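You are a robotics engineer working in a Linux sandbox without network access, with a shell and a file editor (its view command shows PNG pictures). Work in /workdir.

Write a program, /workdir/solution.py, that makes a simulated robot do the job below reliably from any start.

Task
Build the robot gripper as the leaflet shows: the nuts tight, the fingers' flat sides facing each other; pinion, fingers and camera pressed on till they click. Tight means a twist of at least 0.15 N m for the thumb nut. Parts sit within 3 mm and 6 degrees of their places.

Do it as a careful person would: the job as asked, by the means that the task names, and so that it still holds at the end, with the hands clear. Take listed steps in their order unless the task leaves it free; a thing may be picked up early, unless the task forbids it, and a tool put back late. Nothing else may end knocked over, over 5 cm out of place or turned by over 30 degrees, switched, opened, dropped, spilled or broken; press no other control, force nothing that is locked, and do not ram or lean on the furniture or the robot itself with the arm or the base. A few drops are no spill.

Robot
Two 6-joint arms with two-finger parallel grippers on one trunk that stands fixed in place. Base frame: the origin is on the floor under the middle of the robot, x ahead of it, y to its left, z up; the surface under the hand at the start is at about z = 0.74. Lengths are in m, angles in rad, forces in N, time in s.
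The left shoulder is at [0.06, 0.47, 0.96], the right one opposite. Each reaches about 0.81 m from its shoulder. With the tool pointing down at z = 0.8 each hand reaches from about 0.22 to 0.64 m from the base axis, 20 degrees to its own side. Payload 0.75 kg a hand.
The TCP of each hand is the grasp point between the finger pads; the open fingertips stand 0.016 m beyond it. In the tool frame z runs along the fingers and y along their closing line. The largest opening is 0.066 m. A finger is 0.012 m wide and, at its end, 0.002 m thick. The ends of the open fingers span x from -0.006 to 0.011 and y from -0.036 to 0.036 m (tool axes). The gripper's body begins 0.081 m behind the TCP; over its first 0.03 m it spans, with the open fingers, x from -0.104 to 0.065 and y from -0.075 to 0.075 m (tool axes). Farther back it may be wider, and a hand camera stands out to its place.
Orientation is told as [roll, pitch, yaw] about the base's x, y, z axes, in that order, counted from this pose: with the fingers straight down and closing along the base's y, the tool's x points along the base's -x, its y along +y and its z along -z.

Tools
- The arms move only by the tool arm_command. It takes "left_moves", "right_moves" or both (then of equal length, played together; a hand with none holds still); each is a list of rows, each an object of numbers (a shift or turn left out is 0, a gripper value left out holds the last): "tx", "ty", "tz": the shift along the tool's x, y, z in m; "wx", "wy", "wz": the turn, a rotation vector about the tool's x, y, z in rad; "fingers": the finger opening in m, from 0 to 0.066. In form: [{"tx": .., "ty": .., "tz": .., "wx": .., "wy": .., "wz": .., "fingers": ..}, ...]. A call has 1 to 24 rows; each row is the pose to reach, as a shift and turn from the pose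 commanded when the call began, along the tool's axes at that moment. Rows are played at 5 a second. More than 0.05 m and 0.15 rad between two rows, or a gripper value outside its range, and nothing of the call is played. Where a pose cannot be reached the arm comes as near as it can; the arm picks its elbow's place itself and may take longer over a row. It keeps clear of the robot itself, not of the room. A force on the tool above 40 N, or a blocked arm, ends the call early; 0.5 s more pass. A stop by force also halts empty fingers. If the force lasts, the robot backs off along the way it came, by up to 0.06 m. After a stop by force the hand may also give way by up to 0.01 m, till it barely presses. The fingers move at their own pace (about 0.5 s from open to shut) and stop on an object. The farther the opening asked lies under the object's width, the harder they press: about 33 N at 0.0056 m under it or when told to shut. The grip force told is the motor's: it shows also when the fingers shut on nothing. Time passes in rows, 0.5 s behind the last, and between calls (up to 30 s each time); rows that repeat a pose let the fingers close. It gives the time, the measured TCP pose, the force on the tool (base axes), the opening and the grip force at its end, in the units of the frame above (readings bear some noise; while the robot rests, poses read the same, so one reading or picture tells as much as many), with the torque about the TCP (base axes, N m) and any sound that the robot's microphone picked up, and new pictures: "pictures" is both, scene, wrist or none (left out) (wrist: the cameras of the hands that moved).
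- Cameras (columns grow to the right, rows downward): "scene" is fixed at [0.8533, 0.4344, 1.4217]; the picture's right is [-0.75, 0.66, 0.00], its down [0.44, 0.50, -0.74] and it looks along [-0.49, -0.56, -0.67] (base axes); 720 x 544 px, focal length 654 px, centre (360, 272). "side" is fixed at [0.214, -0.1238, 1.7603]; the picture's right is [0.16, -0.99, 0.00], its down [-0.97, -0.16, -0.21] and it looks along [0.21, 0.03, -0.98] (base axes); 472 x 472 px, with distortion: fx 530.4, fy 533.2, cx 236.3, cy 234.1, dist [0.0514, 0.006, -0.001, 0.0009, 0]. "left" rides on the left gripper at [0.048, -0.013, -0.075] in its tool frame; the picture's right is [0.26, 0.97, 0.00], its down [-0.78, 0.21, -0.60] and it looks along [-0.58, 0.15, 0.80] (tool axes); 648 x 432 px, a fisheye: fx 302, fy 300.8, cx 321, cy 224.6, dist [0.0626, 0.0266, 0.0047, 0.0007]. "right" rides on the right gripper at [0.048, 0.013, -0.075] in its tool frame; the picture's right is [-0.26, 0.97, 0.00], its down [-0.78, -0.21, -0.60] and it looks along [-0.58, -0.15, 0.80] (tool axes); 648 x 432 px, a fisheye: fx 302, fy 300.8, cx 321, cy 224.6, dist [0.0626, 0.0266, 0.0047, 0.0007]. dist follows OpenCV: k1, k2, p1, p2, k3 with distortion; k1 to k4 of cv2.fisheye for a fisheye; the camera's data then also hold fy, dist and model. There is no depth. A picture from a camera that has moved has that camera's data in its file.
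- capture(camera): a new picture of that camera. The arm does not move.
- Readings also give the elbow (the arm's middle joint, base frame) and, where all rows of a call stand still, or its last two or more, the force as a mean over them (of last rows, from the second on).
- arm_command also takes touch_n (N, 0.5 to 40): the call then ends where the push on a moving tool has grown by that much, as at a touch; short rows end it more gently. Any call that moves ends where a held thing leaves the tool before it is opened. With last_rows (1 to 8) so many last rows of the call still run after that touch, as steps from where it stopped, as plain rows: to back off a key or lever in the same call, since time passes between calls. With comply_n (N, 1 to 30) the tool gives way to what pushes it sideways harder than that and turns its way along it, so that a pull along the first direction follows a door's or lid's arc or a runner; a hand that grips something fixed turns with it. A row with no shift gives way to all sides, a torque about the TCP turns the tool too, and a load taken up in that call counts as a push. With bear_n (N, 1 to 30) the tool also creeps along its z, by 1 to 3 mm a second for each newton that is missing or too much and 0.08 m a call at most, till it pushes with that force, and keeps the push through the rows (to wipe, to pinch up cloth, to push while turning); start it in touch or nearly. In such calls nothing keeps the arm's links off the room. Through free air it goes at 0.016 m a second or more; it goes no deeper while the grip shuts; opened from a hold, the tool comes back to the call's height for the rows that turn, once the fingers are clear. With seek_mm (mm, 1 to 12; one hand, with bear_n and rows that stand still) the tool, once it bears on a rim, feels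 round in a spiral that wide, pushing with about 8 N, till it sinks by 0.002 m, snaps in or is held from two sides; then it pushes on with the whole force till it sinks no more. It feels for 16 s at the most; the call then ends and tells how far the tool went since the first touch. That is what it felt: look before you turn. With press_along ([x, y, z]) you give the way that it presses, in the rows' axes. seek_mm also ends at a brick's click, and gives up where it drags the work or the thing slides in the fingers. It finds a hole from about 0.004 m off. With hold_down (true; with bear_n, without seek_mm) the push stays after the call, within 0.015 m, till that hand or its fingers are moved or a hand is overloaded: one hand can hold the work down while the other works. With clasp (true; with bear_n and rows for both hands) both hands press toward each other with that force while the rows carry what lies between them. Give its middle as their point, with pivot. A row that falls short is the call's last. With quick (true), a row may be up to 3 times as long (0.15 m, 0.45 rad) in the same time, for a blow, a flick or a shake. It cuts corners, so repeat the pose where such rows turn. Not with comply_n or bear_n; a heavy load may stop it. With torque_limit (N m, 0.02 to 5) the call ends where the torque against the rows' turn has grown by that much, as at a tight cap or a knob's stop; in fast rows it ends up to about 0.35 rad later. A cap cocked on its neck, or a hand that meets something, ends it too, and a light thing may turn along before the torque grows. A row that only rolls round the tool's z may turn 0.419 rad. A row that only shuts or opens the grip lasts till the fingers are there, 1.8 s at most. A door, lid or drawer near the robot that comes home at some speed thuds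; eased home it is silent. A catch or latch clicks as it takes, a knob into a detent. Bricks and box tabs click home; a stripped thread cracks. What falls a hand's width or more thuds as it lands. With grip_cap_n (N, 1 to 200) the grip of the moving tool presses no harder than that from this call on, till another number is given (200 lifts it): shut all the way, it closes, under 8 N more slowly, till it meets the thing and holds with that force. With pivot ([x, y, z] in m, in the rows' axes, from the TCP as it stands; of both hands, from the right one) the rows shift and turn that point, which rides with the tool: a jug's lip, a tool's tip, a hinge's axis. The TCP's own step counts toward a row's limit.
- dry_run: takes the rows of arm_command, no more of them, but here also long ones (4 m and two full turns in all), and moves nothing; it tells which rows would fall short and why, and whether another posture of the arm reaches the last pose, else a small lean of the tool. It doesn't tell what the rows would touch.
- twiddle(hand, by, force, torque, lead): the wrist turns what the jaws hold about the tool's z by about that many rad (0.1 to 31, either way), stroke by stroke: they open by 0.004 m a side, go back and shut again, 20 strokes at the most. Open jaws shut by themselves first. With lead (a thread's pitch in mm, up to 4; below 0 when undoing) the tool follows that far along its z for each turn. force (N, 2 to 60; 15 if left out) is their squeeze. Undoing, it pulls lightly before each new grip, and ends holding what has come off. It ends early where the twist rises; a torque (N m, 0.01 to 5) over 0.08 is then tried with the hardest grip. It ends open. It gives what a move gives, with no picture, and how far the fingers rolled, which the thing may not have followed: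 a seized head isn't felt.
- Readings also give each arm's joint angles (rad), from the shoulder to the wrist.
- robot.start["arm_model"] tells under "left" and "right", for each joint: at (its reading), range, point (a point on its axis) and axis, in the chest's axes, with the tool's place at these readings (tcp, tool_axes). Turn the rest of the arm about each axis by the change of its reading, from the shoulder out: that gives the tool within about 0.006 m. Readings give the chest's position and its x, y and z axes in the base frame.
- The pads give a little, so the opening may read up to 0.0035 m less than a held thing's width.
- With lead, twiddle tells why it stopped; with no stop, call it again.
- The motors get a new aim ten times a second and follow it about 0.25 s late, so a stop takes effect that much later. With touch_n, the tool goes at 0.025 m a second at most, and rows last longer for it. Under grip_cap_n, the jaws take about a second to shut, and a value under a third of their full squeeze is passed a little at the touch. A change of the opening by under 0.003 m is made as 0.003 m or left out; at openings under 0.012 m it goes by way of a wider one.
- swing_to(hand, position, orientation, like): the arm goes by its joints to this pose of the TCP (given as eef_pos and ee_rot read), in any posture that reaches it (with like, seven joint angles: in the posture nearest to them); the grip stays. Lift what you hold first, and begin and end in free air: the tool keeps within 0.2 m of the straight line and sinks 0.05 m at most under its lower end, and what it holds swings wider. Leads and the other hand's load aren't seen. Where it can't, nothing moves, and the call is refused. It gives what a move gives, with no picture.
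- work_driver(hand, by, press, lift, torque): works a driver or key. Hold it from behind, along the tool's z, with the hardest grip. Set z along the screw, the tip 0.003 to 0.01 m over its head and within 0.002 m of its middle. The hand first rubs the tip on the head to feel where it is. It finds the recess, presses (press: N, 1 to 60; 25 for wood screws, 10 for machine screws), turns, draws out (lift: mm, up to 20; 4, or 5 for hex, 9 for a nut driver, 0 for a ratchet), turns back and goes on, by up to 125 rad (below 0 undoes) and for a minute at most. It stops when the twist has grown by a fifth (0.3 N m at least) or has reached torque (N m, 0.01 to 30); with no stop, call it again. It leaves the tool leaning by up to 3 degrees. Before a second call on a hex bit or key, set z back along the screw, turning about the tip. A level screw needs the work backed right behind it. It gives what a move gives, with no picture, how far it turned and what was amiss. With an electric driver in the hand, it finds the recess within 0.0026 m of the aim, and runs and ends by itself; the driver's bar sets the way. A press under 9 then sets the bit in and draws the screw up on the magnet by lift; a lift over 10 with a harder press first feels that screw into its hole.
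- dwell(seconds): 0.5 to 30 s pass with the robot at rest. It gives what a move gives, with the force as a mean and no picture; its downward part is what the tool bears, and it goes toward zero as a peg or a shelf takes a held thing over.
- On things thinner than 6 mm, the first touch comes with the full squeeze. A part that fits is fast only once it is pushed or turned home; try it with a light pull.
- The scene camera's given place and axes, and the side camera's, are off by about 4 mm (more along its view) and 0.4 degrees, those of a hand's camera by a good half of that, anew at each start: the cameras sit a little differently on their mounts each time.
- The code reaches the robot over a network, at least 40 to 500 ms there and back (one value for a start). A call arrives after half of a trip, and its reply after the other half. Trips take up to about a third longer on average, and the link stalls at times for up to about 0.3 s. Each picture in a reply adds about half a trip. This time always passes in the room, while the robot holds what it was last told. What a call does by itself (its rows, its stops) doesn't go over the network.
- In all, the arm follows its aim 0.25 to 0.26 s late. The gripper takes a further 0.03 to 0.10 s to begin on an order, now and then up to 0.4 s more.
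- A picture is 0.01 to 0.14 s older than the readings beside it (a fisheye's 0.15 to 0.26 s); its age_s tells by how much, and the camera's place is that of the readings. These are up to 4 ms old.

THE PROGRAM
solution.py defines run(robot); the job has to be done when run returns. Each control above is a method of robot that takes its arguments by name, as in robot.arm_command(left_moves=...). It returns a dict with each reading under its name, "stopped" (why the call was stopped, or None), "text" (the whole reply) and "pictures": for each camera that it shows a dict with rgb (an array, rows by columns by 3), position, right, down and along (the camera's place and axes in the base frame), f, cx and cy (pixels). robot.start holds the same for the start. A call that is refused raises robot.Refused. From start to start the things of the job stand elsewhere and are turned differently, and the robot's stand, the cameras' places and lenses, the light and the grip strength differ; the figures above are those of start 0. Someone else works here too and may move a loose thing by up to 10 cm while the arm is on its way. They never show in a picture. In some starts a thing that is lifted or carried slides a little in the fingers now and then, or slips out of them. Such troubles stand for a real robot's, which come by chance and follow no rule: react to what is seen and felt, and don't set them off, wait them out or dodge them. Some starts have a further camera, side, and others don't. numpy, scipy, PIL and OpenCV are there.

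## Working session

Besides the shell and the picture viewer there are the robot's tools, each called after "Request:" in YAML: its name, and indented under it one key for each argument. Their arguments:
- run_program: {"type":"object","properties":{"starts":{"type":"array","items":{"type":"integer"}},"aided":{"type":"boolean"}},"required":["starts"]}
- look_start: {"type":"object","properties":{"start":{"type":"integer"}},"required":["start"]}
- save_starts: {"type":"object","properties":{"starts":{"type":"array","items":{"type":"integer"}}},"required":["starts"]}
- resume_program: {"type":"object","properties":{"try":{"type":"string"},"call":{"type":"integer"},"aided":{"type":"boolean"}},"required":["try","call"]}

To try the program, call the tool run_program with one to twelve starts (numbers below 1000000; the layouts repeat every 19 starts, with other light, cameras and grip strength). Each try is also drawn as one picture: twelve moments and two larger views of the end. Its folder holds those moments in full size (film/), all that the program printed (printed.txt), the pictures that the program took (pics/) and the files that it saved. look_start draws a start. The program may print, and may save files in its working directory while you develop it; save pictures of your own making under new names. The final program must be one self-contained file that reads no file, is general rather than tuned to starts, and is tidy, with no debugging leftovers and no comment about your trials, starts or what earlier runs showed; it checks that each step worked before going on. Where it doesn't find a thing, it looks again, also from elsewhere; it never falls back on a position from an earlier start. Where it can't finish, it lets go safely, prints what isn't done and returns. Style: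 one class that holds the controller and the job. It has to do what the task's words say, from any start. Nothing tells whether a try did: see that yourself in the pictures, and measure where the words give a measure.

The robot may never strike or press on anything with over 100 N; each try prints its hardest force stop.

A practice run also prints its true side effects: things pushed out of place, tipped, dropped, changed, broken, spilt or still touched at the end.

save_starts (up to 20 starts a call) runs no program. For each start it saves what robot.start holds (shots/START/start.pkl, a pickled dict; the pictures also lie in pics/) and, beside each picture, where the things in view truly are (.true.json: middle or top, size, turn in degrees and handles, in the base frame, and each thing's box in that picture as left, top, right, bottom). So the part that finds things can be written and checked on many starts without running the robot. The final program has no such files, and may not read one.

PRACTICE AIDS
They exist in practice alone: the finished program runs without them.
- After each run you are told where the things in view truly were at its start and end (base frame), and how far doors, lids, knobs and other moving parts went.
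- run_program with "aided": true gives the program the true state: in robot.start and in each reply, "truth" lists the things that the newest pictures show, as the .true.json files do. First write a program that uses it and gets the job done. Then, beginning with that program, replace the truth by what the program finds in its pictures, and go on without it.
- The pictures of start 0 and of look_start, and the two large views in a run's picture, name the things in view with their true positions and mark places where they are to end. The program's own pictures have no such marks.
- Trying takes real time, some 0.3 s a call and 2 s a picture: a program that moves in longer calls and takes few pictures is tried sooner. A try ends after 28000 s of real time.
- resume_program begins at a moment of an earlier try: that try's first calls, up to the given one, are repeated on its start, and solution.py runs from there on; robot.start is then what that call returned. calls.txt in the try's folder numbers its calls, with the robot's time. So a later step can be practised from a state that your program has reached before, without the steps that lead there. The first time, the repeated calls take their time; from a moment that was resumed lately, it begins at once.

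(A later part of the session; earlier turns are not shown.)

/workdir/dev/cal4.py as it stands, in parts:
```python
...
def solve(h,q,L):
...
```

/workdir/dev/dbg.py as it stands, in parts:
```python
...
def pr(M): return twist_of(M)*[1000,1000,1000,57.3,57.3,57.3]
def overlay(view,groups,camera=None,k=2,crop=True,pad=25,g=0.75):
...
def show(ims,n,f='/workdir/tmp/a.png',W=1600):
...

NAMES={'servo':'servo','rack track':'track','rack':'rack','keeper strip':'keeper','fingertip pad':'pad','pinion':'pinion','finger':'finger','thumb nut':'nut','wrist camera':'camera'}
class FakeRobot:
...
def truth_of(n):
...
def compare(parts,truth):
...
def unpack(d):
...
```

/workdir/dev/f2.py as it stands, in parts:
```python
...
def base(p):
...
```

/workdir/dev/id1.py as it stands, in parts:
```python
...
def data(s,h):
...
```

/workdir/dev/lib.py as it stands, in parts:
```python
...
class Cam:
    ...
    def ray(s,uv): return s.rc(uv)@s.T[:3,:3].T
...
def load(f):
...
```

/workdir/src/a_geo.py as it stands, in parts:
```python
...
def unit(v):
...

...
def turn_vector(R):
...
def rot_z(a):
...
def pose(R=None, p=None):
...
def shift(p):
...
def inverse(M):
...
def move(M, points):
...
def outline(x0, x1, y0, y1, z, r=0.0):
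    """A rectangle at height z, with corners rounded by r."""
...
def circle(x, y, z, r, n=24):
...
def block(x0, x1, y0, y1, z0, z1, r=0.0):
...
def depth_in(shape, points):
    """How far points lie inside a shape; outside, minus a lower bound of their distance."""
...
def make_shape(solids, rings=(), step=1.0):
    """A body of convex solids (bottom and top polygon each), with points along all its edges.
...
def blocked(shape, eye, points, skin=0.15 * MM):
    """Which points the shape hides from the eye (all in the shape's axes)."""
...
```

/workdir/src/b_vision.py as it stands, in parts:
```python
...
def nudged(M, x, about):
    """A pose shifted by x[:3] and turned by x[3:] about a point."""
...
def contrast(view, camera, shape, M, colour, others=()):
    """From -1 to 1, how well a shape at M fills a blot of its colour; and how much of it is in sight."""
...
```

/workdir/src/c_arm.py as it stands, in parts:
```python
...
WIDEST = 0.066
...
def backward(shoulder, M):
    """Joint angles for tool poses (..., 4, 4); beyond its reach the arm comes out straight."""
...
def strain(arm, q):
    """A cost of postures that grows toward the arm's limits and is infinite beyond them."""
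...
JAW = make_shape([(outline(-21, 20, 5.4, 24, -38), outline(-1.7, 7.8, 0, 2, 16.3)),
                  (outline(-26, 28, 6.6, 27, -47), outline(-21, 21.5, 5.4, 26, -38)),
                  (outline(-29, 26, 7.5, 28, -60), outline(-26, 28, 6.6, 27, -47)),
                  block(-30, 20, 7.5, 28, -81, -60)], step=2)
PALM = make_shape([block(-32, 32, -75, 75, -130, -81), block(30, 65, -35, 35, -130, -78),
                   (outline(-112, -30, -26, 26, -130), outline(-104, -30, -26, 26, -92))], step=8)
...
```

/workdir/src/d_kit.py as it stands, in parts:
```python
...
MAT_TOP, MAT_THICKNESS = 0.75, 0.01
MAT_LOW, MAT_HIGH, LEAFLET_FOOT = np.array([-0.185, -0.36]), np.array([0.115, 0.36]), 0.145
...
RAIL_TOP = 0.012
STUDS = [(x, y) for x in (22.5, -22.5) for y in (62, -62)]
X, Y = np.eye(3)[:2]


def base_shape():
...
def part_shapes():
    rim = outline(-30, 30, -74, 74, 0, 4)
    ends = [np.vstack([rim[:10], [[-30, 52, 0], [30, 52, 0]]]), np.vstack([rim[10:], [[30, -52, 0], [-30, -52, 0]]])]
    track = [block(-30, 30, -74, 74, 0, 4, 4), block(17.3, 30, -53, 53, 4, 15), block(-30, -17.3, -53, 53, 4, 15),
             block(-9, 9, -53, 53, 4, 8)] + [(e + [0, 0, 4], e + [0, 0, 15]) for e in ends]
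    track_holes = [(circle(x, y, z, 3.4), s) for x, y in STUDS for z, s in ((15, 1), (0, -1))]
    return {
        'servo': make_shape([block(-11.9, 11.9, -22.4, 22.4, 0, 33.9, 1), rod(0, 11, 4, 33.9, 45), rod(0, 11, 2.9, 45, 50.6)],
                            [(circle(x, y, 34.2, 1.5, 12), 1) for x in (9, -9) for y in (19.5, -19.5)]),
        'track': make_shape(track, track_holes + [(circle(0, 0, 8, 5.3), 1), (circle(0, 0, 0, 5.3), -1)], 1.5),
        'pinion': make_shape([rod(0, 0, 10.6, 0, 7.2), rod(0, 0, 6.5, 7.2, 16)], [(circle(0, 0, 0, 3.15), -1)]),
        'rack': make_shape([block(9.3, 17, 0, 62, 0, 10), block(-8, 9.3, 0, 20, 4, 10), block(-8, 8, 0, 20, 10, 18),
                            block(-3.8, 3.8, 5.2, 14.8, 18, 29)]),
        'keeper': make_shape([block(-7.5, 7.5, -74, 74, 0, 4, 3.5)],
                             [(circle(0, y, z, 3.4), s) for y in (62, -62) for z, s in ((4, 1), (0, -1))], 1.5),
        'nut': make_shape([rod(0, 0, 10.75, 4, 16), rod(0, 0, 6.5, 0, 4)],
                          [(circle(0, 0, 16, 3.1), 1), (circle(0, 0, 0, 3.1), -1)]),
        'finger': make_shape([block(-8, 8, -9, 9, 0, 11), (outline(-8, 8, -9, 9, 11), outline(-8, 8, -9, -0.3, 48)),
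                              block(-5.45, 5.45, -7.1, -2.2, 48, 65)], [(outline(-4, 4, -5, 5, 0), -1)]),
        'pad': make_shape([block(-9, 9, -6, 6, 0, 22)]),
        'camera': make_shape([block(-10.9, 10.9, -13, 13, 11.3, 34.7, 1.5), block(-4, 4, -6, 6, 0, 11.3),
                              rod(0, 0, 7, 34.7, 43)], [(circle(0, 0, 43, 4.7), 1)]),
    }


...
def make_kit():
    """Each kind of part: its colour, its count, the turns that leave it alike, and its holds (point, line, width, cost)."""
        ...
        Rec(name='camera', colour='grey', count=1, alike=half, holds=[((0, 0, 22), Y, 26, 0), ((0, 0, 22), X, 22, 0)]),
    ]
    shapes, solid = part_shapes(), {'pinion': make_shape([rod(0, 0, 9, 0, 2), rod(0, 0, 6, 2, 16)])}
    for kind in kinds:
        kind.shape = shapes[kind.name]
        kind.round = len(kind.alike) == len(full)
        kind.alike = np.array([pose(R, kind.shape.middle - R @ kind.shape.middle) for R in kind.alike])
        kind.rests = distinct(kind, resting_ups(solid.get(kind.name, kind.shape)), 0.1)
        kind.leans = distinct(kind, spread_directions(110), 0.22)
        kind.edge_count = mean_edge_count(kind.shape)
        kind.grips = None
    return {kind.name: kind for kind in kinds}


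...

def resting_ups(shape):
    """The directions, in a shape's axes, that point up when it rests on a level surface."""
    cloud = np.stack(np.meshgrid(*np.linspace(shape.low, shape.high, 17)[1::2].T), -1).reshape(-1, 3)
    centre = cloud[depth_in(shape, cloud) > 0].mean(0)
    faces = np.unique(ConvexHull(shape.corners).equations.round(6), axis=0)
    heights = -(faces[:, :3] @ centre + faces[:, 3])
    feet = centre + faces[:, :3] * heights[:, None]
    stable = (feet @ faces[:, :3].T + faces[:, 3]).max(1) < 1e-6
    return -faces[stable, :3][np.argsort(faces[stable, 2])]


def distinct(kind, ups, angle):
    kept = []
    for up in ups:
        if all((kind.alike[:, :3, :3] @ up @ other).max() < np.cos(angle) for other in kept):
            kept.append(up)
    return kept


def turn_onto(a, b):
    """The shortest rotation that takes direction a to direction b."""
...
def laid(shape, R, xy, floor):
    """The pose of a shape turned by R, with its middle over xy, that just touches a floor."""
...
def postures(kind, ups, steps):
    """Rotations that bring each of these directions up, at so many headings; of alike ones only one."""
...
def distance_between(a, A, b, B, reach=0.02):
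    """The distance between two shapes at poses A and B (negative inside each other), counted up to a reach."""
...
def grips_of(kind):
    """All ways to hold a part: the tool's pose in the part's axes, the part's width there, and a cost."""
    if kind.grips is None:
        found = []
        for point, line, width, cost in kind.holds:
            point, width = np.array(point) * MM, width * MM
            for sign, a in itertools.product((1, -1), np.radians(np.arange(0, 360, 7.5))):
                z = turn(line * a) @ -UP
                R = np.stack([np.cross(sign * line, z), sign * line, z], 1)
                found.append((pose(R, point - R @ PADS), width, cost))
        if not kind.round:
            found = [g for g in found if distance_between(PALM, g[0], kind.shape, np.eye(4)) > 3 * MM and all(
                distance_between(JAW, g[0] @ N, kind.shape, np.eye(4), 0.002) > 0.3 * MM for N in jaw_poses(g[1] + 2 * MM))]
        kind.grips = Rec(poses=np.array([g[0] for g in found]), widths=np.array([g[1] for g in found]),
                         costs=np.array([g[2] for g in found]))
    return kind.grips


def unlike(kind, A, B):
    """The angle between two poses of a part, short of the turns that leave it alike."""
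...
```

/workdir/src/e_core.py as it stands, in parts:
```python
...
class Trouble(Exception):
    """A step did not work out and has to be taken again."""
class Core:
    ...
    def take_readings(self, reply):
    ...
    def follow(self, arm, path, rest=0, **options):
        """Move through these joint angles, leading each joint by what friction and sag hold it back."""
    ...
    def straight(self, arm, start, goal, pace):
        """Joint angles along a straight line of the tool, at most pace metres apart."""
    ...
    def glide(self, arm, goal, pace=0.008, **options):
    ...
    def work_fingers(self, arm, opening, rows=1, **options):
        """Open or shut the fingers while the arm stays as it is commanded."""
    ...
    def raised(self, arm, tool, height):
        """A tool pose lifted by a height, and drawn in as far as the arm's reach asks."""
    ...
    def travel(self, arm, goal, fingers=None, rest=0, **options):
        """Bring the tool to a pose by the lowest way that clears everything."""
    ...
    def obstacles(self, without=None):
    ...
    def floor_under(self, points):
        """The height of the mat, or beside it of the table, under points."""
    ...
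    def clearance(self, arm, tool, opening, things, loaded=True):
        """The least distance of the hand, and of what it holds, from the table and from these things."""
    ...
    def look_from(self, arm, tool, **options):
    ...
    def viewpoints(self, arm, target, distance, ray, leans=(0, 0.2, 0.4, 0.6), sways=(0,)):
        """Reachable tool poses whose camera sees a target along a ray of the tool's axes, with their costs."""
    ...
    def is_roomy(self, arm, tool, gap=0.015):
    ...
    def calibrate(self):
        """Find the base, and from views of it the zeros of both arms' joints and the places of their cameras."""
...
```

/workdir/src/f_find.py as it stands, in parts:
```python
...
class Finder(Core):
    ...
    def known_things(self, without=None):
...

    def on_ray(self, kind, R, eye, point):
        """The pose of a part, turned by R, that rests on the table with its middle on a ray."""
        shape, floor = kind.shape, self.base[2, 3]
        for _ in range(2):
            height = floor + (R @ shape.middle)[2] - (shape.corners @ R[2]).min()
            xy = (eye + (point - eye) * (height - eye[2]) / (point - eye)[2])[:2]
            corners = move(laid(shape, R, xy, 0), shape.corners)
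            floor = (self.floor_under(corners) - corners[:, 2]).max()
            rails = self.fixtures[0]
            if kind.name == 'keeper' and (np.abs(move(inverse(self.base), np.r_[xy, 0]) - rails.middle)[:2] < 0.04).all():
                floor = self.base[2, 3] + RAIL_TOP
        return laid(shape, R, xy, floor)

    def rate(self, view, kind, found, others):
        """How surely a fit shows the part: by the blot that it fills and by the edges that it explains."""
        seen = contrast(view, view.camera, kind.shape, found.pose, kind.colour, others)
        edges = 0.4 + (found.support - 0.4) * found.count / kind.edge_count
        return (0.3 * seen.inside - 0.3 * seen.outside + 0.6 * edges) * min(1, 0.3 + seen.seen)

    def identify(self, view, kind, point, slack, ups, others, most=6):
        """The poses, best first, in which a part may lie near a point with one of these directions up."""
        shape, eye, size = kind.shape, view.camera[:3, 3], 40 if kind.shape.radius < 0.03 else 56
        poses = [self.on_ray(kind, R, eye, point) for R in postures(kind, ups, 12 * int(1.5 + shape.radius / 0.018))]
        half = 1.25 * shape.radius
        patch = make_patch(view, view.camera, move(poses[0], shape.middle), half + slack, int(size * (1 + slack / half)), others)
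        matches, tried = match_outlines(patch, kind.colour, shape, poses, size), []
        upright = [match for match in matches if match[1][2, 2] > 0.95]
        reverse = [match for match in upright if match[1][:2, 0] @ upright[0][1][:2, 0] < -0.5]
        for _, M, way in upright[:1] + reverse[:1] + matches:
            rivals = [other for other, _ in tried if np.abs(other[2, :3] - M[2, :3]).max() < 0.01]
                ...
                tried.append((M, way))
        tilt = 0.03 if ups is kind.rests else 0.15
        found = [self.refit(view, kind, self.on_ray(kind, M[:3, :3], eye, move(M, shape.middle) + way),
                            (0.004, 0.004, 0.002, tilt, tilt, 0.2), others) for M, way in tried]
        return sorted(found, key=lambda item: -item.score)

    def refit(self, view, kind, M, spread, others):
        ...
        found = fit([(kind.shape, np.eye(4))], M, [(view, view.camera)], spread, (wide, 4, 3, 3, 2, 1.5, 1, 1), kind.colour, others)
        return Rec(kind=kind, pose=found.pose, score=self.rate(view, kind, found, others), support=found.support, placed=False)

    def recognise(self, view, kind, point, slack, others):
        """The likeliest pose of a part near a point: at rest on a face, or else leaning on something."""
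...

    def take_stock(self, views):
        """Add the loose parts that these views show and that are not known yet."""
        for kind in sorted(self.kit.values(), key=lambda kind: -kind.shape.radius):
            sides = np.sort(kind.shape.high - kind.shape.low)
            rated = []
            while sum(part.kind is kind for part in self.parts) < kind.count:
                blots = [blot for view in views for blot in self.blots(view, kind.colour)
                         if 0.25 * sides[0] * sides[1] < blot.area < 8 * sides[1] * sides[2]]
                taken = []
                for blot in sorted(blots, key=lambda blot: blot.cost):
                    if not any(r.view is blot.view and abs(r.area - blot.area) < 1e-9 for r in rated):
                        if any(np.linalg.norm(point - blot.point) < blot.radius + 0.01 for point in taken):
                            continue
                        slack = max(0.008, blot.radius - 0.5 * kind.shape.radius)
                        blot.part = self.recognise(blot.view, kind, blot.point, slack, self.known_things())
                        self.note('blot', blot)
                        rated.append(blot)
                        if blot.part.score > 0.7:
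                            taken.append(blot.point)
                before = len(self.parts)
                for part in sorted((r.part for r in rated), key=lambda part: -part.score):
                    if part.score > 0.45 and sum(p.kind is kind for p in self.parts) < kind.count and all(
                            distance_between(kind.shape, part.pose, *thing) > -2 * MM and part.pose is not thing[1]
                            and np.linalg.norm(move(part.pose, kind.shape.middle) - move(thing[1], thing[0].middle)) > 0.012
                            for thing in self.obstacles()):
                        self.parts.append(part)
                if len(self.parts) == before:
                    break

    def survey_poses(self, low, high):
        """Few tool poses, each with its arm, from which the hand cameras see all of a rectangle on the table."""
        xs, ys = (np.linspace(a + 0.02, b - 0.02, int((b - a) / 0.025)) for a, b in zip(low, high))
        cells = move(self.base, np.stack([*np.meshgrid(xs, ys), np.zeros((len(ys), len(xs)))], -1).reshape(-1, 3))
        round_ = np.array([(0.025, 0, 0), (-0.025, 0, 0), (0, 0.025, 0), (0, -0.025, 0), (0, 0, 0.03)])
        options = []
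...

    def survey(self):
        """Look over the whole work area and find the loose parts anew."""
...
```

```bash
cd /workdir; python - <<'E'
s=open('src/d_kit.py').read()
s=s.replace("rod(0, 0, 10.6, 0, 7.2), rod(0, 0, 6.5, 7.2, 16)]","rod(0, 0, 10.35, 0, 6.6), rod(0, 0, 6.35, 6.6, 15.8)]")
s=s.replace("make_shape([block(-9, 9, -6, 6, 0, 22)])","make_shape([block(-8.8, 8.8, -5.8, 5.8, 0.1, 21.8)])")
s=s.replace("block(-10.9, 10.9, -13, 13, 11.3, 34.7, 1.5), block(-4, 4, -6, 6, 0, 11.3),\n                              rod(0, 0, 7, 34.7, 43)], [(circle(0, 0, 43, 4.7), 1)]","block(-10.75, 10.75, -12.8, 12.8, 11.5, 34.3, 1.2), block(-4, 4, -6, 6, 0, 11.5),\n                              rod(0, 0, 6.9, 34.3, 42.9)], [(circle(0, 0, 42.9, 4.6), 1)]")
s=s.replace("rod(0, 0, 10.75, 4, 16)","rod(0, 0, 10.7, 4, 16)")
s=s.replace("block(-8, 8, -9, 9, 0, 11), (outline(-8, 8, -9, 9, 11), outline(-8, 8, -9, -0.3, 48)),\n                              block(-5.45, 5.45, -7.1, -2.2, 48, 65)]","block(-8, 8, -9, 9, 0, 11.8), (outline(-8, 8, -9, 9, 11.8), outline(-8, 8, -9, -0.1, 48)),\n                              block(-5.45, 5.45, -6.9, -2.1, 48, 64.8)]")
open('src/d_kit.py','w').write(s)

s=open('src/f_find.py').read()
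a=s.index("    def on_ray("); b=s.index("    def rate(")
s=s[:a]+'''    def on_ray(self, kind, R, eye, point):
        """The pose of a part, turned by R, that rests on the table with its middle on a ray."""
        shape, floor = kind.shape, self.base[2, 3]
        for _ in range(2):
            height = floor + (R @ shape.middle)[2] - (shape.corners @ R[2]).min()
            middle = eye + (point - eye) * (height - eye[2]) / (point - eye)[2]
            over_rails = (np.abs(move(inverse(self.base), middle) - self.fixtures[0].middle)[:2] < 0.04).all()
            floor = self.floor_under(middle) + RAIL_TOP * (over_rails and kind.name == 'keeper')
        return laid(shape, R, middle[:2], floor)

    def near_mat_edge(self, kind, M):
        local = move(inverse(self.base) @ M, kind.shape.corners)[:, :2]
        return (np.r_[local.min(0) - MAT_LOW, MAT_HIGH - local.max(0)] < 0.004).any()

'''+s[b:]
s=s.replace('''        tilt = 0.03 if ups is kind.rests else 0.15
        found = [self.refit(view, kind, self.on_ray(kind, M[:3, :3], eye, move(M, shape.middle) + way),
                            (0.004, 0.004, 0.002, tilt, tilt, 0.2), others) for M, way in tried]
        return''','''        found = []
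        for M, way in tried:
            M = self.on_ray(kind, M[:3, :3], eye, move(M, shape.middle) + way)
            loose = ups is kind.leans or self.near_mat_edge(kind, M)
            spread = (0.006, 0.006, 0.006, 0.12, 0.12, 0.2) if loose else (0.004, 0.004, 0.0015, 0.02, 0.02, 0.2)
            found.append(self.refit(view, kind, M, spread, others))
        return''')
s=s.replace('''        return Rec(kind=kind, pose=found.pose, score=self.rate(view, kind, found, others), support=found.support, placed=False)''',
'''        return Rec(kind=kind, pose=found.pose, score=self.rate(view, kind, found, others), support=found.support,
                   eye=view.camera[:3, 3], placed=False)''')
a=s.index("    def recognise("); b=s.index("    def survey_poses(")
s=s[:a]+'''    def take_stock(self, views):
        """Add the loose parts that these views show and that are not known yet."""
        for kind in sorted(self.kit.values(), key=lambda kind: -kind.shape.radius):
            sides = np.sort(kind.shape.high - kind.shape.low)
            usual, doubtful = 0.8 * sides[2] * np.mean(sides[:2]), []
            blots = [blot for view in views for blot in self.blots(view, kind.colour) if 0.2 < blot.area / usual < 4]
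            for blot in sorted(blots, key=lambda blot: blot.cost + 0.2 * abs(np.log(blot.area / usual)))[:8 + 4 * kind.count]:
                known = self.known_things()
                explained = any(blocked(shape, move(inverse(M), blot.view.camera[:3, 3]), move(inverse(M), blot.point[None]))[0]
                                for shape, M in known if shape is kind.shape)
                if self.lacking(kind) and not explained:
                    slack = max(0.008, blot.radius - 0.5 * kind.shape.radius)
                    part = self.identify(blot.view, kind, blot.point, slack, kind.rests, known, 4)[0]
                    self.note('blot', blot, part)
                    if part.score > 0.82:
                        self.admit(part)
                    elif part.score > 0.4:
                        doubtful.append(part)
            for part in sorted(doubtful, key=lambda part: -part.score):
                self.admit(part)

    def lacking(self, kind):
        return kind.count - sum(part.kind is kind for part in self.parts)

    def admit(self, part):
        """Take a part on the list, unless all of its kind are there or something else fills its place."""
        shape = part.kind.shape
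        if self.lacking(part.kind) and all(
                distance_between(shape, part.pose, other, M) > -3 * MM
                and np.linalg.norm(move(part.pose, shape.middle) - move(M, other.middle)) > 0.012
                for other, M in self.obstacles() if other is not self.fixtures[0]):
            self.parts.append(part)

'''+s[b:]
s+='''
    def close_view(self, part, earlier):
        """Look at a part from near by, if possible from another side than in some earlier views."""
        shape, choices = part.kind.shape, []
        target = move(part.pose, shape.middle)
        for arm, distance in itertools.product(self.arms, (0.15, 0.18, 0.22)):
            for cost, M in self.viewpoints(arm, target, distance + 0.6 * shape.radius, (-0.42, 0, 1), (0, 0.25, 0.5))[:40]:
                way = unit(target - (M @ arm.mount)[:3, 3])
                novelty = min([np.linalg.norm(way - unit(target - view.camera[:3, 3])) for view in earlier], default=0)
                choices.append((cost + 5 * distance + 0.3 * arm.parked + 2 * (way[2] + 0.8) ** 2 - 2 * min(novelty, 0.8), arm, M))
        for _, arm, M in sorted(choices, key=lambda choice: choice[0]):
            eye = (M @ arm.mount)[:3, 3]
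            if self.is_roomy(arm, M) and not any(blocked(other, move(inverse(N), eye), move(inverse(N), target[None]), -0.005)[0]
                                                 for other, N in self.obstacles(part) if other is not self.fixtures[0]):
                return self.look_from(arm, M, fingers=WIDEST)
        raise Trouble(f'there is no view of the {part.kind.name}')

    def inspect(self, part):
        """Make sure of a loose part's pose by close views; tells whether the part is there."""
        kind, views, guesses, others = part.kind, [], [], self.obstacles(part)
        for _ in range(3):
            view, point = self.close_view(part, views), move(part.pose, kind.shape.middle)
            found = self.identify(view, kind, point, 0.01 + 0.3 * kind.shape.radius, kind.rests, others)
            if 0.35 < found[0].score < 0.85:
                point = move(found[0].pose, kind.shape.middle)
                found = sorted(found + self.identify(view, kind, point, 0.3 * kind.shape.radius, kind.leans, others),
                               key=lambda guess: -guess.score)
            if found[0].score < 0.4 and not views:
                return False
            spread = (0.004, 0.004, 0.004, 0.06, 0.06, 0.06)
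            guesses = [seen + [self.refit(view, kind, seen[0].pose, spread, others)] for seen in guesses[:3]]
            guesses += [[guess] + [self.refit(old, kind, guess.pose, spread, others) for old in views] for guess in found[:3]]
            views.append(view)
            guesses.sort(key=lambda seen: -sum(guess.score for guess in seen))
            scores = [np.mean([guess.score for guess in seen]) for seen in guesses]
            part.pose, part.score = self.merged(guesses[0]), scores[0]
            rival = max([score for score, seen in zip(scores, guesses) if unlike(kind, seen[0].pose, part.pose) > 0.5], default=0)
            self.note('inspect', view, part, rival)
            plain = part.pose[2, 2] > 0.95 and not self.near_mat_edge(kind, part.pose)
            if (plain or len(views) > 1) and part.score > 0.7 and part.score > rival + 0.04:
                break
        return part.score > 0.55

    def merged(self, seen):
        """One pose from several sightings, each of them sure across its line of sight and less so along it."""
        kind, best = seen[0].kind, max(seen, key=lambda guess: guess.score)
        R, total, pull = best.pose[:3, :3], np.zeros((3, 3)), np.zeros(3)
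        for guess in seen:
            middle = move(guess.pose, kind.shape.middle)
            way = unit(middle - guess.eye)
            weight = (np.eye(3) - 0.92 * np.outer(way, way)) * np.exp(10 * (guess.score - best.score))
            total, pull = total + weight, pull + weight @ middle
        ups = np.array([N[:3, :3] @ up for up in kind.rests for N in kind.alike])
        up = R @ ups[np.argmax(ups @ R[2])]
        if up[2] > 0.998 and not kind.round:
            R = turn_onto(up, UP) @ R
        M = pose(R, np.linalg.solve(total, pull) - R @ kind.shape.middle)
        points = move(M, kind.shape.points)
        gap = (points[:, 2] - self.floor_under(points)).min()
        way = unit(move(M, kind.shape.middle) - best.eye)
        return shift(-way * gap / way[2]) @ M if abs(gap) < 0.004 and not self.near_mat_edge(kind, M) else M
'''
open('src/f_find.py','w').write(s)
E
cat > dev/t_stock.py <<'E'
import sys; sys.path.insert(0,'/workdir/dev')
from dbg import *
from multiprocessing import Pool
import io,contextlib
cv2.setNumThreads(1)
class T(Finder):
    def note(s,tag,*a):
        if tag=='blot' and '-v' in sys.argv: b,p=a; print(p.kind.name,move(inverse(s.base),b.point)*1e3,'area %.0f score %.2f sup %.2f'%(b.area*1e6,p.score,p.support))
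def job(r):
    o=io.StringIO()
    with contextlib.redirect_stdout(o):
        n=int(r.split('start')[1]); c=T(FakeRobot(n)); c.base,S,C,Tr=pickle.load(open(r+'/data.pkl','rb'))
        t=time.process_time(); c.take_stock([unpack(d) for d in S]); print(n,len(c.parts),'%.0fs'%(time.process_time()-t))
        tr=truth_of(n); e=[min((move(p.pose,p.kind.shape.middle)-t['centre'] for t in tr if NAMES[t['name']]==p.kind.name),key=np.linalg.norm) for p in c.parts]
        for p in c.parts: p.pose=shift(-np.median(e,0))@p.pose
        compare(c.parts,tr)
    return o.getvalue()
if __name__=='__main__':
    rs=[r for r in sorted(glob.glob('/workdir/runs/014_*')) if len(sys.argv)<2 or r.split('start')[1] in sys.argv]
    print(''.join(Pool(2).map(job,rs)))
E
python dev/t_stock.py
```

```text
1 16 6s
11 16 7s
   pad score 0.96 sup 0.83 [-1. -0.  1.] tilt 179 true 0
   pad score 0.94 sup 0.73 [-0.  0.  0.] tilt 179 true 0
12 16 8s
   pad score 0.95 sup 0.81 [ 0. -0.  0.] tilt 180 true 0
14 16 9s
   pad score 0.98 sup 0.75 [-2.  0.  1.] tilt 178 true 0
16 16 6s
   pad score 0.92 sup 0.69 [0. 1. 0.] tilt 180 true 0
17 16 7s
2 16 10s
   MISSING keeper strip [0.552, 0.115, 0.764] 0
3 16 6s
   pad score 0.93 sup 0.72 [-0. -1.  0.] tilt 179 true 0
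   nut score 0.60 sup 0.38 [ 7.  2. -6.] tilt 39 true 51
4 16 6s
   pad score 0.90 sup 0.64 [-1.  1.  1.] tilt 179 true 0
5 16 8s
   keeper score 0.75 sup 0.41 [1. 0. 4.] tilt 89 true 0
7 16 6s
8 16 8s
   pad score 0.94 sup 0.74 [-3. -0.  1.] tilt 180 true 0
```

```bash
cd /workdir; python - <<'E'
s=open('src/f_find.py').read()
s=s.replace("        if self.lacking(part.kind) and all(\n","        before_leaflet = move(inverse(self.base) @ part.pose, shape.middle)[0] < LEAFLET_FOOT - 0.002\n        if self.lacking(part.kind) and before_leaflet and all(\n")
s=s.replace("        return (0.3 * seen.inside - 0.3 * seen.outside + 0.6 * edges) * min(1, 0.3 + seen.seen)",
"        upright = (kind.alike[:, :3, 2] @ found.pose[2, :3]).max() > 0.95\n        return (0.3 * seen.inside - 0.3 * seen.outside + 0.6 * edges) * min(1, 0.3 + seen.seen) + 0.03 * upright")
open('src/f_find.py','w').write(s)
E
cat > src/g_plan.py <<'E'
from f_find import *


class Planner(Finder):

    # ------------------------------------------------------------ choosing grips

    def fits(self, kind, M, grip, width, things, gap):
        """Whether the hand has room to hold a part at M by a grip and to come and go, opened by a gap each side."""
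        tool, opening = M @ grip, min(WIDEST, width + 2 * gap)
        return all(self.clearance(None, tool @ shift((0, 0, -back)), opening, things, False) > least
                   for back, least in ((0, MM), (0.02, 1.5 * MM)))

    def posture_costs(self, kind, M, chosen, rise):
        """For each arm, the costs of the chosen grips on a part at M, which also has to rise by some height."""
        tools = M @ grips_of(kind).poses[chosen]
        tilt = np.arccos(np.clip(-tools[:, 2, 2], -1, 1))
        costs = []
        for arm in self.arms:
            q, high = backward(arm.shoulder, tools), backward(arm.shoulder, shift((0, 0, rise)) @ tools)
            costs.append(np.maximum(strain(arm, q), strain(arm, high)) + 0.8 * tilt ** 2 + 3 * tools[:, 2, 1] ** 2)
        return np.array(costs)

    def clear_of_floor(self, kind, M, floor):
        """Which grips keep the hand above a floor."""
        grips = grips_of(kind)
        rows = (M @ grips.poses)[:, 2]
        jaws = (rows[:, :3] @ (JAW.corners * (1, 0, 1)).T - np.abs(rows[:, 1:2]) * (
            JAW.corners[:, 1] + grips.widths[:, None] / 2 + 0.004)).min(1)
        return np.minimum(jaws - MM, (rows[:, :3] @ PALM.corners.T).min(1) - 0.006) + rows[:, 3] > floor

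    def free_spots(self, part):
        """Roomy places on the mat where a part can be put down: for either arm and for both."""
        xs, ys = np.arange(MAT_LOW[0] + 0.02, MAT_HIGH[0] - 0.02, 0.01), np.arange(MAT_LOW[1] + 0.02, MAT_HIGH[1] - 0.01, 0.01)
        local = np.stack([*np.meshgrid(xs, ys), np.zeros((len(ys), len(xs)))], -1).reshape(-1, 3)
        spots, room = move(self.base, local), 0.02 + np.minimum(local[:, :2] - MAT_LOW, MAT_HIGH - local[:, :2]).min(1)
        for shape, M in self.obstacles(part) + [(self.fixtures[2], self.base)]:
            points = move(M, shape.points[::5])
            apart = np.linalg.norm(spots[:, None, :2] - points[:, :2], axis=-1)
            room = np.minimum(room, (apart + 0.02 * (shape is self.fixtures[2])).min(1))
        room = np.minimum(room - part.kind.shape.radius, 0.045)
        far = np.array([np.linalg.norm((spots - arm.shoulder)[:, :2], axis=1) for arm in self.arms])
        chosen = []
        for awkward in (*np.abs(far - 0.42), np.maximum(0, far.max(0) - 0.5), np.maximum(0, far.max(0) - 0.5)):
            merit = room - 0.1 * awkward - sum(np.linalg.norm(spots - spot, axis=1) < 0.06 for spot in chosen)
            chosen.append(spots[np.argmax(merit)])
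        return chosen

    def plan(self, part, goals, rise, shunned, held=None):
        """The next move toward one of some goal poses: arm, grip, and where to put the part, if need be on the mat."""
        kind, grips, things = part.kind, grips_of(part.kind), self.obstacles(part)
        count = len(grips.costs)

        def node(M, floor, rise, gap, final=False):
            chosen = np.flatnonzero(self.clear_of_floor(kind, M, floor))
            costs = np.full((2, count), np.inf, np.float32)
            costs[:, chosen] = self.posture_costs(kind, M, chosen, rise) + (self.seating_costs(kind, M, chosen) if final else 0)
            return Rec(pose=M, costs=costs, gap=gap, final=final)

        verdicts = {}

        def roomy(place, g):
            key = (np.round(place.pose @ grips.poses[g], 4) + 0.0).tobytes()
            if key not in verdicts:
                verdicts[key] = self.fits(kind, place.pose, grips.poses[g], grips.widths[g], things, place.gap)
            return verdicts[key]

        def sift(place, enough):
            """Strike out the grips that have no room, from the cheapest on."""
            for g in np.argsort(place.costs.min(0))[:np.isfinite(place.costs.min(0)).sum()]:
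                if enough <= 0 or not roomy(place, g):
                    place.costs[:, g] = np.inf
                else:
                    enough -= 1

        start = node(part.pose, self.base[2, 3] - MAT_THICKNESS, 0.02, 0.004)
        if held:
            start.costs[:] = np.inf
            start.costs[self.arms.index(held[0]), held[1]] = 0
        else:
            sift(start, 400)
            for k, g in shunned:
                start.costs[k] += 0.7 * np.exp(-(np.abs(grips.poses - grips.poses[g]).max((1, 2)) / 0.3) ** 2)
        places = [node(M, self.base[2, 3], rise, 0.002, True) for M in goals]
        for place in places:
            sift(place, 400)
        direct = min((start.costs + place.costs + grips.costs).min() for place in places)
        if direct > REGRIP:
            for spot, R in itertools.product(self.free_spots(part), postures(kind, kind.stands, 12)):
                places.append(node(laid(kind.shape, R, spot[:2], self.base[2, 3]), self.base[2, 3], 0.02, 0.004))
        costs, finals = np.array([place.costs for place in places]), np.array([place.final for place in places])
        for _ in range(300):
            to_go = np.where(finals, 0, np.inf).astype(np.float32)
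            for _ in range(4):
                holding = (costs + to_go[:, None, None]).min(0) + grips.costs
                to_go = np.where(finals, 0, (costs + holding).min((1, 2)) + REGRIP).astype(np.float32)
            total = start.costs + holding
            if not np.isfinite(total.min()):
                break
            k, g = np.unravel_index(np.argmin(total), total.shape)
            i = np.argmin(costs[:, k, g] + to_go)
            after = g if finals[i] else np.argmin((costs[i] + holding).min(0))
            crowded = [h for h in (g, after) if not roomy(places[i], h)]
            if not crowded:
                self.note('plan', total.min(), direct)
                return Rec(arm=self.arms[k], index=g, grip=grips.poses[g], width=grips.widths[g],
                           place=places[i].pose, final=finals[i])
            for h in crowded:
                costs[i][:, np.abs(grips.poses - grips.poses[h]).max((1, 2)) < 0.14] = np.inf
        raise Trouble(f'no grip takes the {kind.name} to its place')

    def seating_costs(self, kind, M, chosen):
        """What grips cost on top when a part is to be fitted with them: the more upright the hand, the better."""
        tools = M @ grips_of(kind).poses[chosen]
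        return kind.upright * np.arccos(np.clip(-tools[:, 2, 2], -1, 1)) ** 2 + 20 * tools[:, 2, 1] ** 2
E
python - <<'E'
s=open('/workdir/src/d_kit.py').read()
s=s.replace("        kind.leans = ","        kind.stands = kind.rests[:1] + [up for up in kind.rests[1:] if steadiness(kind.shape, up) > 0.2 or kind.round and abs(up[2]) < 0.3]\n        kind.upright = 8 if kind.name == 'nut' else 1.5\n        kind.leans = ")
s=s.replace('''def distinct(kind''','''def steadiness(shape, up):
    """The tangent of the tilt that topples a shape from a rest."""
    corners = shape.corners @ turn_onto(up, UP).T
    centre = turn_onto(up, UP) @ centre_of(shape)
    feet = corners[corners[:, 2] < corners[:, 2].min() + 0.05 * MM, :2]
    if len(feet) < 3:
        return 0
    sides = ConvexHull(feet, qhull_options='QJ').equations
    return -(sides[:, :2] @ centre[:2] + sides[:, 2]).max() / (centre[2] - corners[:, 2].min())


def distinct(kind''')
s=s.replace('''def resting_ups(shape):
    """The directions, in a shape's axes, that point up when it rests on a level surface."""
    cloud = np.stack(np.meshgrid(*np.linspace(shape.low, shape.high, 17)[1::2].T), -1).reshape(-1, 3)
    centre = cloud[depth_in(shape, cloud) > 0].mean(0)
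''','''def centre_of(shape):
    cloud = np.stack(np.meshgrid(*np.linspace(shape.low, shape.high, 25)[1::2].T), -1).reshape(-1, 3)
    return cloud[depth_in(shape, cloud) > 0].mean(0)


def resting_ups(shape):
    """The directions, in a shape's axes, that point up when it rests on a level surface."""
    centre = centre_of(shape)
''')
s=s.replace("X, Y = np.eye(3)[:2]\n","X, Y = np.eye(3)[:2]\nREGRIP = 1.5\n")
s+='''

def steps_of_leaflet():
    """The leaflet's steps: the kind of part, its pose in the base's axes and how deep it goes on, in mm."""
    half = rot_z(np.pi)
    steps = [('servo', None, (0, -11, 6), 12), ('track', None, (0, 0, 42), 26.4), ('pinion', None, (0, 0, 51), 5.6),
             ('rack', None, (0, -42, 46), 11), ('rack', half, (0, 42, 46), 11),
             ('keeper', None, (22.5, 0, 57), 11.4), ('keeper', None, (-22.5, 0, 57), 11.4)]
    steps += [('nut', None, (x, y, 61), 7.4) for x, y in STUDS]
    steps += [('finger', half, (0, -32, 64), 11), ('finger', None, (0, 32, 64), 11),
              ('pad', None, (0, -27.5, 112), 17), ('pad', None, (0, 27.5, 112), 17), ('camera', None, (-49, 0, 8.5), 11.5)]
    return [Rec(name=name, place=pose(R, np.array(p) * MM), depth=depth * MM) for name, R, p, depth in steps]
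'''
open('/workdir/src/d_kit.py','w').write(s)
E
cat > dev/t_plan.py <<'E'
import sys; sys.path.insert(0,'/workdir/dev')
from dbg import *
from multiprocessing import Pool
import io,contextlib
cv2.setNumThreads(1)
class T(Planner):
    def note(s,tag,*a):
        if tag=='plan': s.cost=a
def job(r):
    o=io.StringIO()
    with contextlib.redirect_stdout(o):
        n=int(r.split('start')[1]); c=T(FakeRobot(n)); c.base,S,C,Tr=pickle.load(open(r+'/data.pkl','rb'))
        f='/workdir/tmp/stock%d.pkl'%n
        if not os.path.exists(f):
            c.take_stock([unpack(d) for d in S]); pickle.dump([(p.kind.name,p.pose) for p in c.parts],open(f,'wb'))
        c.parts=[Rec(kind=c.kit[k],pose=M,placed=False) for k,M in pickle.load(open(f,'rb'))]
        print('start',n,end=': '); t=time.process_time()
        for st in steps_of_leaflet():
            part=next((p for p in c.parts if p.kind.name==st.name and not p.placed),None)
            if part is None: continue
            print(st.name,end='[')
            for i in range(5):
                try: P=c.plan(part,c.base@st.place@part.kind.alike,st.depth+0.01,[])
                except Trouble as e: print('FAIL',end=''); part.pose=c.base@st.place; break
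                tl=lambda M:np.degrees(np.arccos(-(M@P.grip)[2,2]))
                print('%s%d>%d'%(P.arm.name[0],tl(part.pose),tl(P.place)),end=' ' if not P.final else ' c%.1f'%c.cost[0]); part.pose=P.place
                if P.final: break
            part.placed=True; print(']',end=' ')
        print('%.0fs'%(time.process_time()-t))
    return o.getvalue()
if __name__=='__main__':
    rs=[r for r in sorted(glob.glob('/workdir/runs/014_*')) if len(sys.argv)<2 or r.split('start')[1] in sys.argv]
    print(''.join(Pool(2).map(job,rs)))
E
time python dev/t_plan.py 1 12
```

```text
start 1: servo[l30>30 c1.1] track[l14>14 c0.2] pinion[FAIL] rack[r26>14 c0.6] rack[r17>29 c0.9] keeper[FAIL] keeper[FAIL] nut[r0>0 l7>7 c0.2] nut[r5>7 c0.2] nut[r7>7 l0>0 c0.0] nut[r14>14 c0.8] finger[r15>14 c0.2] finger[r22>22 c0.7] pad[r14>14 c0.2] pad[r22>22 c1.6] camera[l7>7 c0.1] 45s
start 12: servo[r15>14 c0.3] track[l15>14 c0.4] pinion[l25>26 l42>59 c3.0] rack[r19>7 c0.2] rack[FAIL] keeper[FAIL] keeper[FAIL] nut[r0>0 l7>7 c0.2] nut[r7>7 c0.2] nut[r0>0 l0>0 c0.0] finger[r7>7 c0.2] finger[r22>22 c0.6] pad[r12>14 c0.2] pad[r22>22 c0.8] camera[l7>7 c0.1] 44s

real	0m59.021s
user	1m43.015s
sys	0m1.355s
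```

```bash
cd /workdir; cat > src/h_hand.py <<'E'
from g_plan import *


class Handler(Planner):

    # ------------------------------------------------------------ taking and putting down

    def grasp(self, part, plan):
        """Check the part from just above, close on it, lift it and see how it sits in the fingers."""
        arm, kind, things = self.use(plan.arm), part.kind, self.obstacles(part)
        gap = next((gap for gap in (0.012, 0.008) if self.fits(kind, part.pose, plan.grip, plan.width, things, gap)), 0.004)
        opening = min(WIDEST, plan.width + 2 * gap)
        view = self.look_from(arm, part.pose @ plan.grip @ shift((0, 0, -0.035)), fingers=opening)
        seen = self.refit(view, kind, part.pose, (0.003, 0.003, 0.001, 0.03, 0.03, 0.001 if kind.round else 0.08), things)
        self.note('hover', view, seen, part)
        if seen.score < 0.5:
            raise Trouble(f'the {kind.name} is not where it was seen')
        part.pose = seen.pose
        tool = part.pose @ plan.grip
        stopped = self.follow(arm, self.straight(arm, arm.tool, tool @ shift((0, 0, -0.006)), 0.012)
                              + self.straight(arm, tool @ shift((0, 0, -0.006)), tool, 0.0025))
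        self.note('down', arm, tool)
        if stopped:
            self.glide(arm, arm.tool @ shift((0, 0, -0.03)))
            raise Trouble(f'the hand met something beside the {kind.name}')
        self.work_fingers(arm, 0)
        self.note('shut', arm, tool, plan)
        if not -0.0055 < arm.opening - plan.width < 0.003:
            self.work_fingers(arm, opening)
            self.glide(arm, arm.tool @ shift((0, 0, -0.03)))
            raise Trouble(f'the fingers did not close on the {kind.name} as they should')
        hold = inverse(arm.tool) @ part.pose
        point = move(hold @ plan.grip, PADS)
        hold = nudged(hold, np.r_[0, -point[1], 0, turn_vector(turn_onto((hold @ plan.grip)[:3, 1], Y))], point)
        arm.load = Rec(kind=kind, part=part, hold=hold, width=plan.width, index=plan.index, opening=arm.opening)
        self.parts.remove(part)
        self.glide(arm, self.raised(arm, arm.tool, 0.035), pictures='wrist')
        self.check_hold(arm, self.hand_view(arm), 0.003)

    def check_hold(self, arm, view, slack):
        """Measure how the part sits in the fingers."""
        load, shape = arm.load, arm.load.kind.shape
        spread = np.array([1, 0.15, 0.6, 6, 40, 6]) * slack
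        found = fit([(shape, np.eye(4))], load.hold, [(view, arm.mount)], spread,
                    (8, 6, 4, 3, 2, 1.5, 1, 1) if slack > 0.002 else (3, 2, 1.5, 1, 1), load.kind.colour)
        seen = contrast(view, arm.mount, shape, found.pose, load.kind.colour)
        self.note('hold', view, arm, found, seen)
        load.hold = found.pose

    def assembly(self):
        """The base and the parts on it, each with its pose in the base's axes."""
        return [(self.base_shape, np.eye(4))] + [(part.kind.shape, part.place) for part in self.parts if part.placed]

    def sight_assembly(self, view, guess):
        arm = view.arm
        others = [(arm.load.kind.shape, view.tool @ arm.load.hold)] if arm.load else []
        found = fit(self.assembly(), guess, [(view, view.camera)], np.repeat([0.002, 0.01], 3), (5, 4, 3, 2, 1.5, 1, 1), None, others)
        self.note('assembly', view, found, guess)
        return found
E
cat > dev/exp.py <<'E'
import sys; sys.path.insert(0,'/workdir/dev')
from dbg import *
import dbg
Top=[v for v in vars(dbg._top).values() if isinstance(v,type) and issubclass(v,Core)]; Top=max(Top,key=lambda c:len(c.__mro__))
class Proxy:
    def __init__(s,r,n=0): s.r,s.n,s.start,s.Refused=r,n,r.start,r.Refused
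    def __getattr__(s,k):
        f=getattr(s.r,k)
        def g(*a,**kw):
            s.n+=1; return f(*a,**kw)
        return g
class Dev(Top):
    pic=0; quiet=()
    def hand_view(s,arm,picture=None):
        v=Top.hand_view(s,arm,picture); v.rgb=np.asarray(s.reply['pictures'][arm.name]['rgb']); return v
    def shot(s,tag,view,groups,camera=None,**k):
        s.pic+=1
        try: lib.save('%03d_%s.png'%(s.pic,tag),overlay(view,groups,camera,**k))
        except Exception as e: print('no shot',e)
    def say(s,*a): print('[%d %.0f]'%(s.robot.n,s.reply['time_s']),*a)
    def note(s,tag,*a):
        if tag in s.quiet: return
        if tag=='inspect': v,p,r=a; s.say(tag,p.kind.name,'%.2f rival %.2f tilt %.0f'%(p.score,r,np.degrees(np.arccos(min(1,p.pose[2,2])))),(move(inverse(s.base)@p.pose,p.kind.shape.middle)*1e3).round()); s.shot(tag,v,[[(p.kind.shape,p.pose)]])
        elif tag=='hover': v,f,p=a; s.say(tag,'%.2f'%f.score,pr(inverse(p.pose)@f.pose).round(1)); s.shot(tag,v,[[(f.kind.shape,f.pose)]])
        elif tag=='down': s.say(tag,pr(inverse(a[1])@a[0].tool).round(1))
        elif tag=='shut': s.say(tag,a[0].name,pr(inverse(a[1])@a[0].tool).round(1),'open %.1f of %.1f'%(a[0].opening*1e3,a[2].width*1e3),s.reply[a[0].name+'_grip_force'])
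        elif tag=='hold': v,arm,f,c=a; s.say(tag,'sup %.2f n %d in %.2f seen %.2f'%(f.support,f.count,c.inside,c.seen),pr(f.pose@inverse(arm.load.hold)).round(1)); s.shot(tag,v,[[(arm.load.kind.shape,f.pose)]],arm.mount)
        elif tag=='assembly':
            v,f,g=a; s.say(tag,'sup %.2f n %d'%(f.support,f.count),pr(inverse(g)@f.pose).round(1)); L=v.arm.load
            s.shot(tag,v,[[(sh,f.pose@N) for sh,N in s.assembly()]]+([[(L.kind.shape,v.tool@L.hold)]] if L else []))
        elif tag=='log': s.say(*a)
    def save(s,name):
        r,rep=s.robot,s.reply; s.robot=None; s.reply={k:v for k,v in rep.items() if k!='pictures'}
        pickle.dump((r.n,s.__dict__),open('ck_%s.pkl'%name,'wb')); s.robot,s.reply=r,rep; print('checkpoint',name,r.n)
def restore(robot,path,cls=Dev):
    n,d=pickle.load(open(path,'rb')); c=cls.__new__(cls); c.__dict__.update(d); c.robot=Proxy(robot,n)
    kit=make_kit()
    for p in c.parts+[a.load for a in c.arms if a.load]+[a.load.part for a in c.arms if a.load]: p.kind=kit[p.kind.name]
    c.kit=kit
    if 'time_s' in robot.start: c.take_readings(robot.start)
    return c
E
cat > solution.py <<'E'
import sys; sys.path.insert(0,'/workdir/dev')
from exp import *
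def run(robot):
    c=Dev(Proxy(robot)); c.calibrate(); c.survey(); c.save('survey')
    st=steps_of_leaflet()[0]; part=next(p for p in c.parts if p.kind.name==st.name); c.inspect(part)
    P=c.plan(part,c.base@st.place@part.kind.alike,st.depth+0.01,[]); print(P.final,pr(P.grip)); c.grasp(part,P); arm=P.arm
    base=c.base
    for i in range(3):
        goal=base@shift((0,0,st.depth+0.005))@st.place@inverse(arm.load.hold)
        if i==0: c.travel(arm,goal@shift((0,0,-0.01)))
        else: c.glide(arm,shift((0,0,0.008))@goal,0.004)
        c.glide(arm,goal,0.003,rest=1,pictures='wrist'); v=c.hand_view(arm); c.check_hold(arm,v,0.001); base=c.sight_assembly(v,base).pose
        c.say('err',pr(inverse(base@st.place)@arm.tool@arm.load.hold))
    c.local=base; c.save('hover')
E
```

```text
(no output)
```

Request:
run_program:
  starts: [0]

```text
start 0: the program ran to its end; ended at 161 s after 45 calls; force stops 0; side effects: grip wrist is still touched; grip servo is still touched; picture: runs/015_start0/film.png
truly, at the start (base frame, m): servo middle [0.559, -0.009, 0.776], turned 127.0 degrees; rack track middle [0.348, 0.115, 0.758], turned -90.0 degrees; rack middle [0.328, -0.158, 0.763], turned 104.0 degrees; keeper strip middle [0.506, 0.115, 0.764], turned -90.0 degrees; fingertip pad middle [0.375, -0.343, 0.761], turned -147.0 degrees; rack middle [0.359, -0.423, 0.763], turned -11.0 degrees; keeper strip middle [0.552, 0.115, 0.764], turned -90.0 degrees; fingertip pad middle [0.294, -0.239, 0.761], turned -22.0 degrees; pinion middle [0.386, 0.238, 0.758], turned 90.0 degrees; finger middle [0.433, -0.255, 0.782], turned -90.0 degrees; finger middle [0.433, -0.31, 0.782], turned -90.0 degrees; thumb nut middle [0.538, -0.343, 0.758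], turned -116.0 degrees; thumb nut middle [0.54, -0.073, 0.758], turned -53.0 degrees; thumb nut middle [0.478, -0.407, 0.758], turned 142.0 degrees; thumb nut middle [0.526, -0.242, 0.758], turned -81.0 degrees; wrist camera middle [0.476, 0.259, 0.771], turned 28.0 degrees
truly, at the end (base frame, m): servo middle [0.429, -0.135, 0.815], turned -92.0 degrees; rack track middle [0.348, 0.115, 0.757], turned -90.0 degrees; rack middle [0.329, -0.158, 0.762], turned 104.0 degrees; keeper strip middle [0.506, 0.115, 0.762], turned -90.0 degrees; fingertip pad middle [0.375, -0.343, 0.76], turned -147.0 degrees; rack middle [0.359, -0.423, 0.762], turned -11.0 degrees; keeper strip middle [0.552, 0.115, 0.762], turned -90.0 degrees; fingertip pad middle [0.294, -0.239, 0.76], turned -22.0 degrees; pinion middle [0.386, 0.238, 0.757], turned 90.0 degrees; finger middle [0.434, -0.255, 0.782], turned -90.0 degrees; finger middle [0.434, -0.31, 0.782], turned -90.0 degrees; thumb nut middle [0.538, -0.343, 0.757], turned -116.0 degrees; thumb nut middle [0.54, -0.073, 0.757], turned -53.0 degrees; thumb nut middle [0.478, -0.407, 0.757], turned 142.0 degrees; thumb nut middle [0.526, -0.242, 0.757], turned -81.0 degrees; wrist camera middle [0.476, 0.259, 0.771], turned 28.0 degrees
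checkpoint survey 29
[30 104] inspect servo 0.93 rival 0.84 tilt 0 [97. 90. 26.]
[32 112] inspect servo 0.87 rival 0.86 tilt 0 [97. 90. 25.]
[33 122] inspect servo 0.94 rival 0.90 tilt 0 [97. 91. 25.]
False [  3.83   0.    34.64 173.88   0.   -46.59]
[35 132] hover 1.02 [-0.4  0.5  0.2  0.4  0.6 -0.1]
[36 134] down [ 2.8  0.5  1.1  0.1  0.6 -0. ]
[37 135] shut right [ 1.2  0.1  1.6 -0.   0.5 -0.1] open 44.0 of 45.0 33.0
[38 137] hold sup 0.43 n 403 in 0.79 seen 0.90 [ 0.8  0.1  0.8  0.4 -4.   0.2]
[41 148] hold sup 0.35 n 400 in 0.70 seen 0.90 [ 0.3  0.1 -0.   0.4 -1.  -0.1]
[41 148] assembly sup 0.66 n 917 [ 1.4  1.3 -0.6  0.1 -0.3 -0. ]
[41 148] err [-41.72 -33.24  29.36  -7.58  10.    -2.63]
[43 154] hold sup 0.39 n 400 in 0.82 seen 0.90 [ 0.4  0.1  0.1  0.4 -1.4  0. ]
[43 154] assembly sup 0.71 n 906 [ 0.4  0.2 -1.1  0.1  0.3  0. ]
[43 154] err [-41.54 -28.21  32.3   -7.65   9.18  -3.15]
[45 161] hold sup 0.35 n 393 in 0.83 seen 0.90 [ 0.5  0.2 -0.   0.3 -1.1  0.2]
[45 161] assembly sup 0.69 n 943 [ 0.4  0.1  0.   0.   0.3 -0. ]
[45 161] err [-39.49 -28.86  33.45  -8.06   8.84  -3.5 ]
checkpoint hover 45
```

```bash
cd /workdir; cat > dev/sheet.py <<'E'
import sys; sys.path.insert(0,'/workdir/dev')
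from dbg import *
d=sys.argv[1]; d=d if '/' in d else sorted(glob.glob('/workdir/runs/'+d+'*'))[-1]
fs=sorted(glob.glob(d+'/[0-9][0-9][0-9]_*.png')); sel=sys.argv[2].split(','); S=int(sys.argv[3]) if len(sys.argv)>3 else 400
def want(f):
    b=os.path.basename(f); n=int(b[:3])
    for s in sel:
        if s[0].isdigit():
            a=s.split('-')
            if int(a[0])<=n<=int(a[-1]): return True
        elif s in b: return True
ims=[]
for f in [f for f in fs if want(f)][-24:]:
    im=cv2.imread(f)[...,::-1]; k=S/max(im.shape[:2]); im=cv2.resize(im,None,fx=k,fy=k,interpolation=cv2.INTER_AREA); cv2.putText(im,os.path.basename(f)[:-4],(2,12),0,0.45,(255,0,0)); ims.append(im)
show(ims,min(len(ims),1600//S))
E
python dev/sheet.py 015 4-7 400
```

```text
(no output)
```

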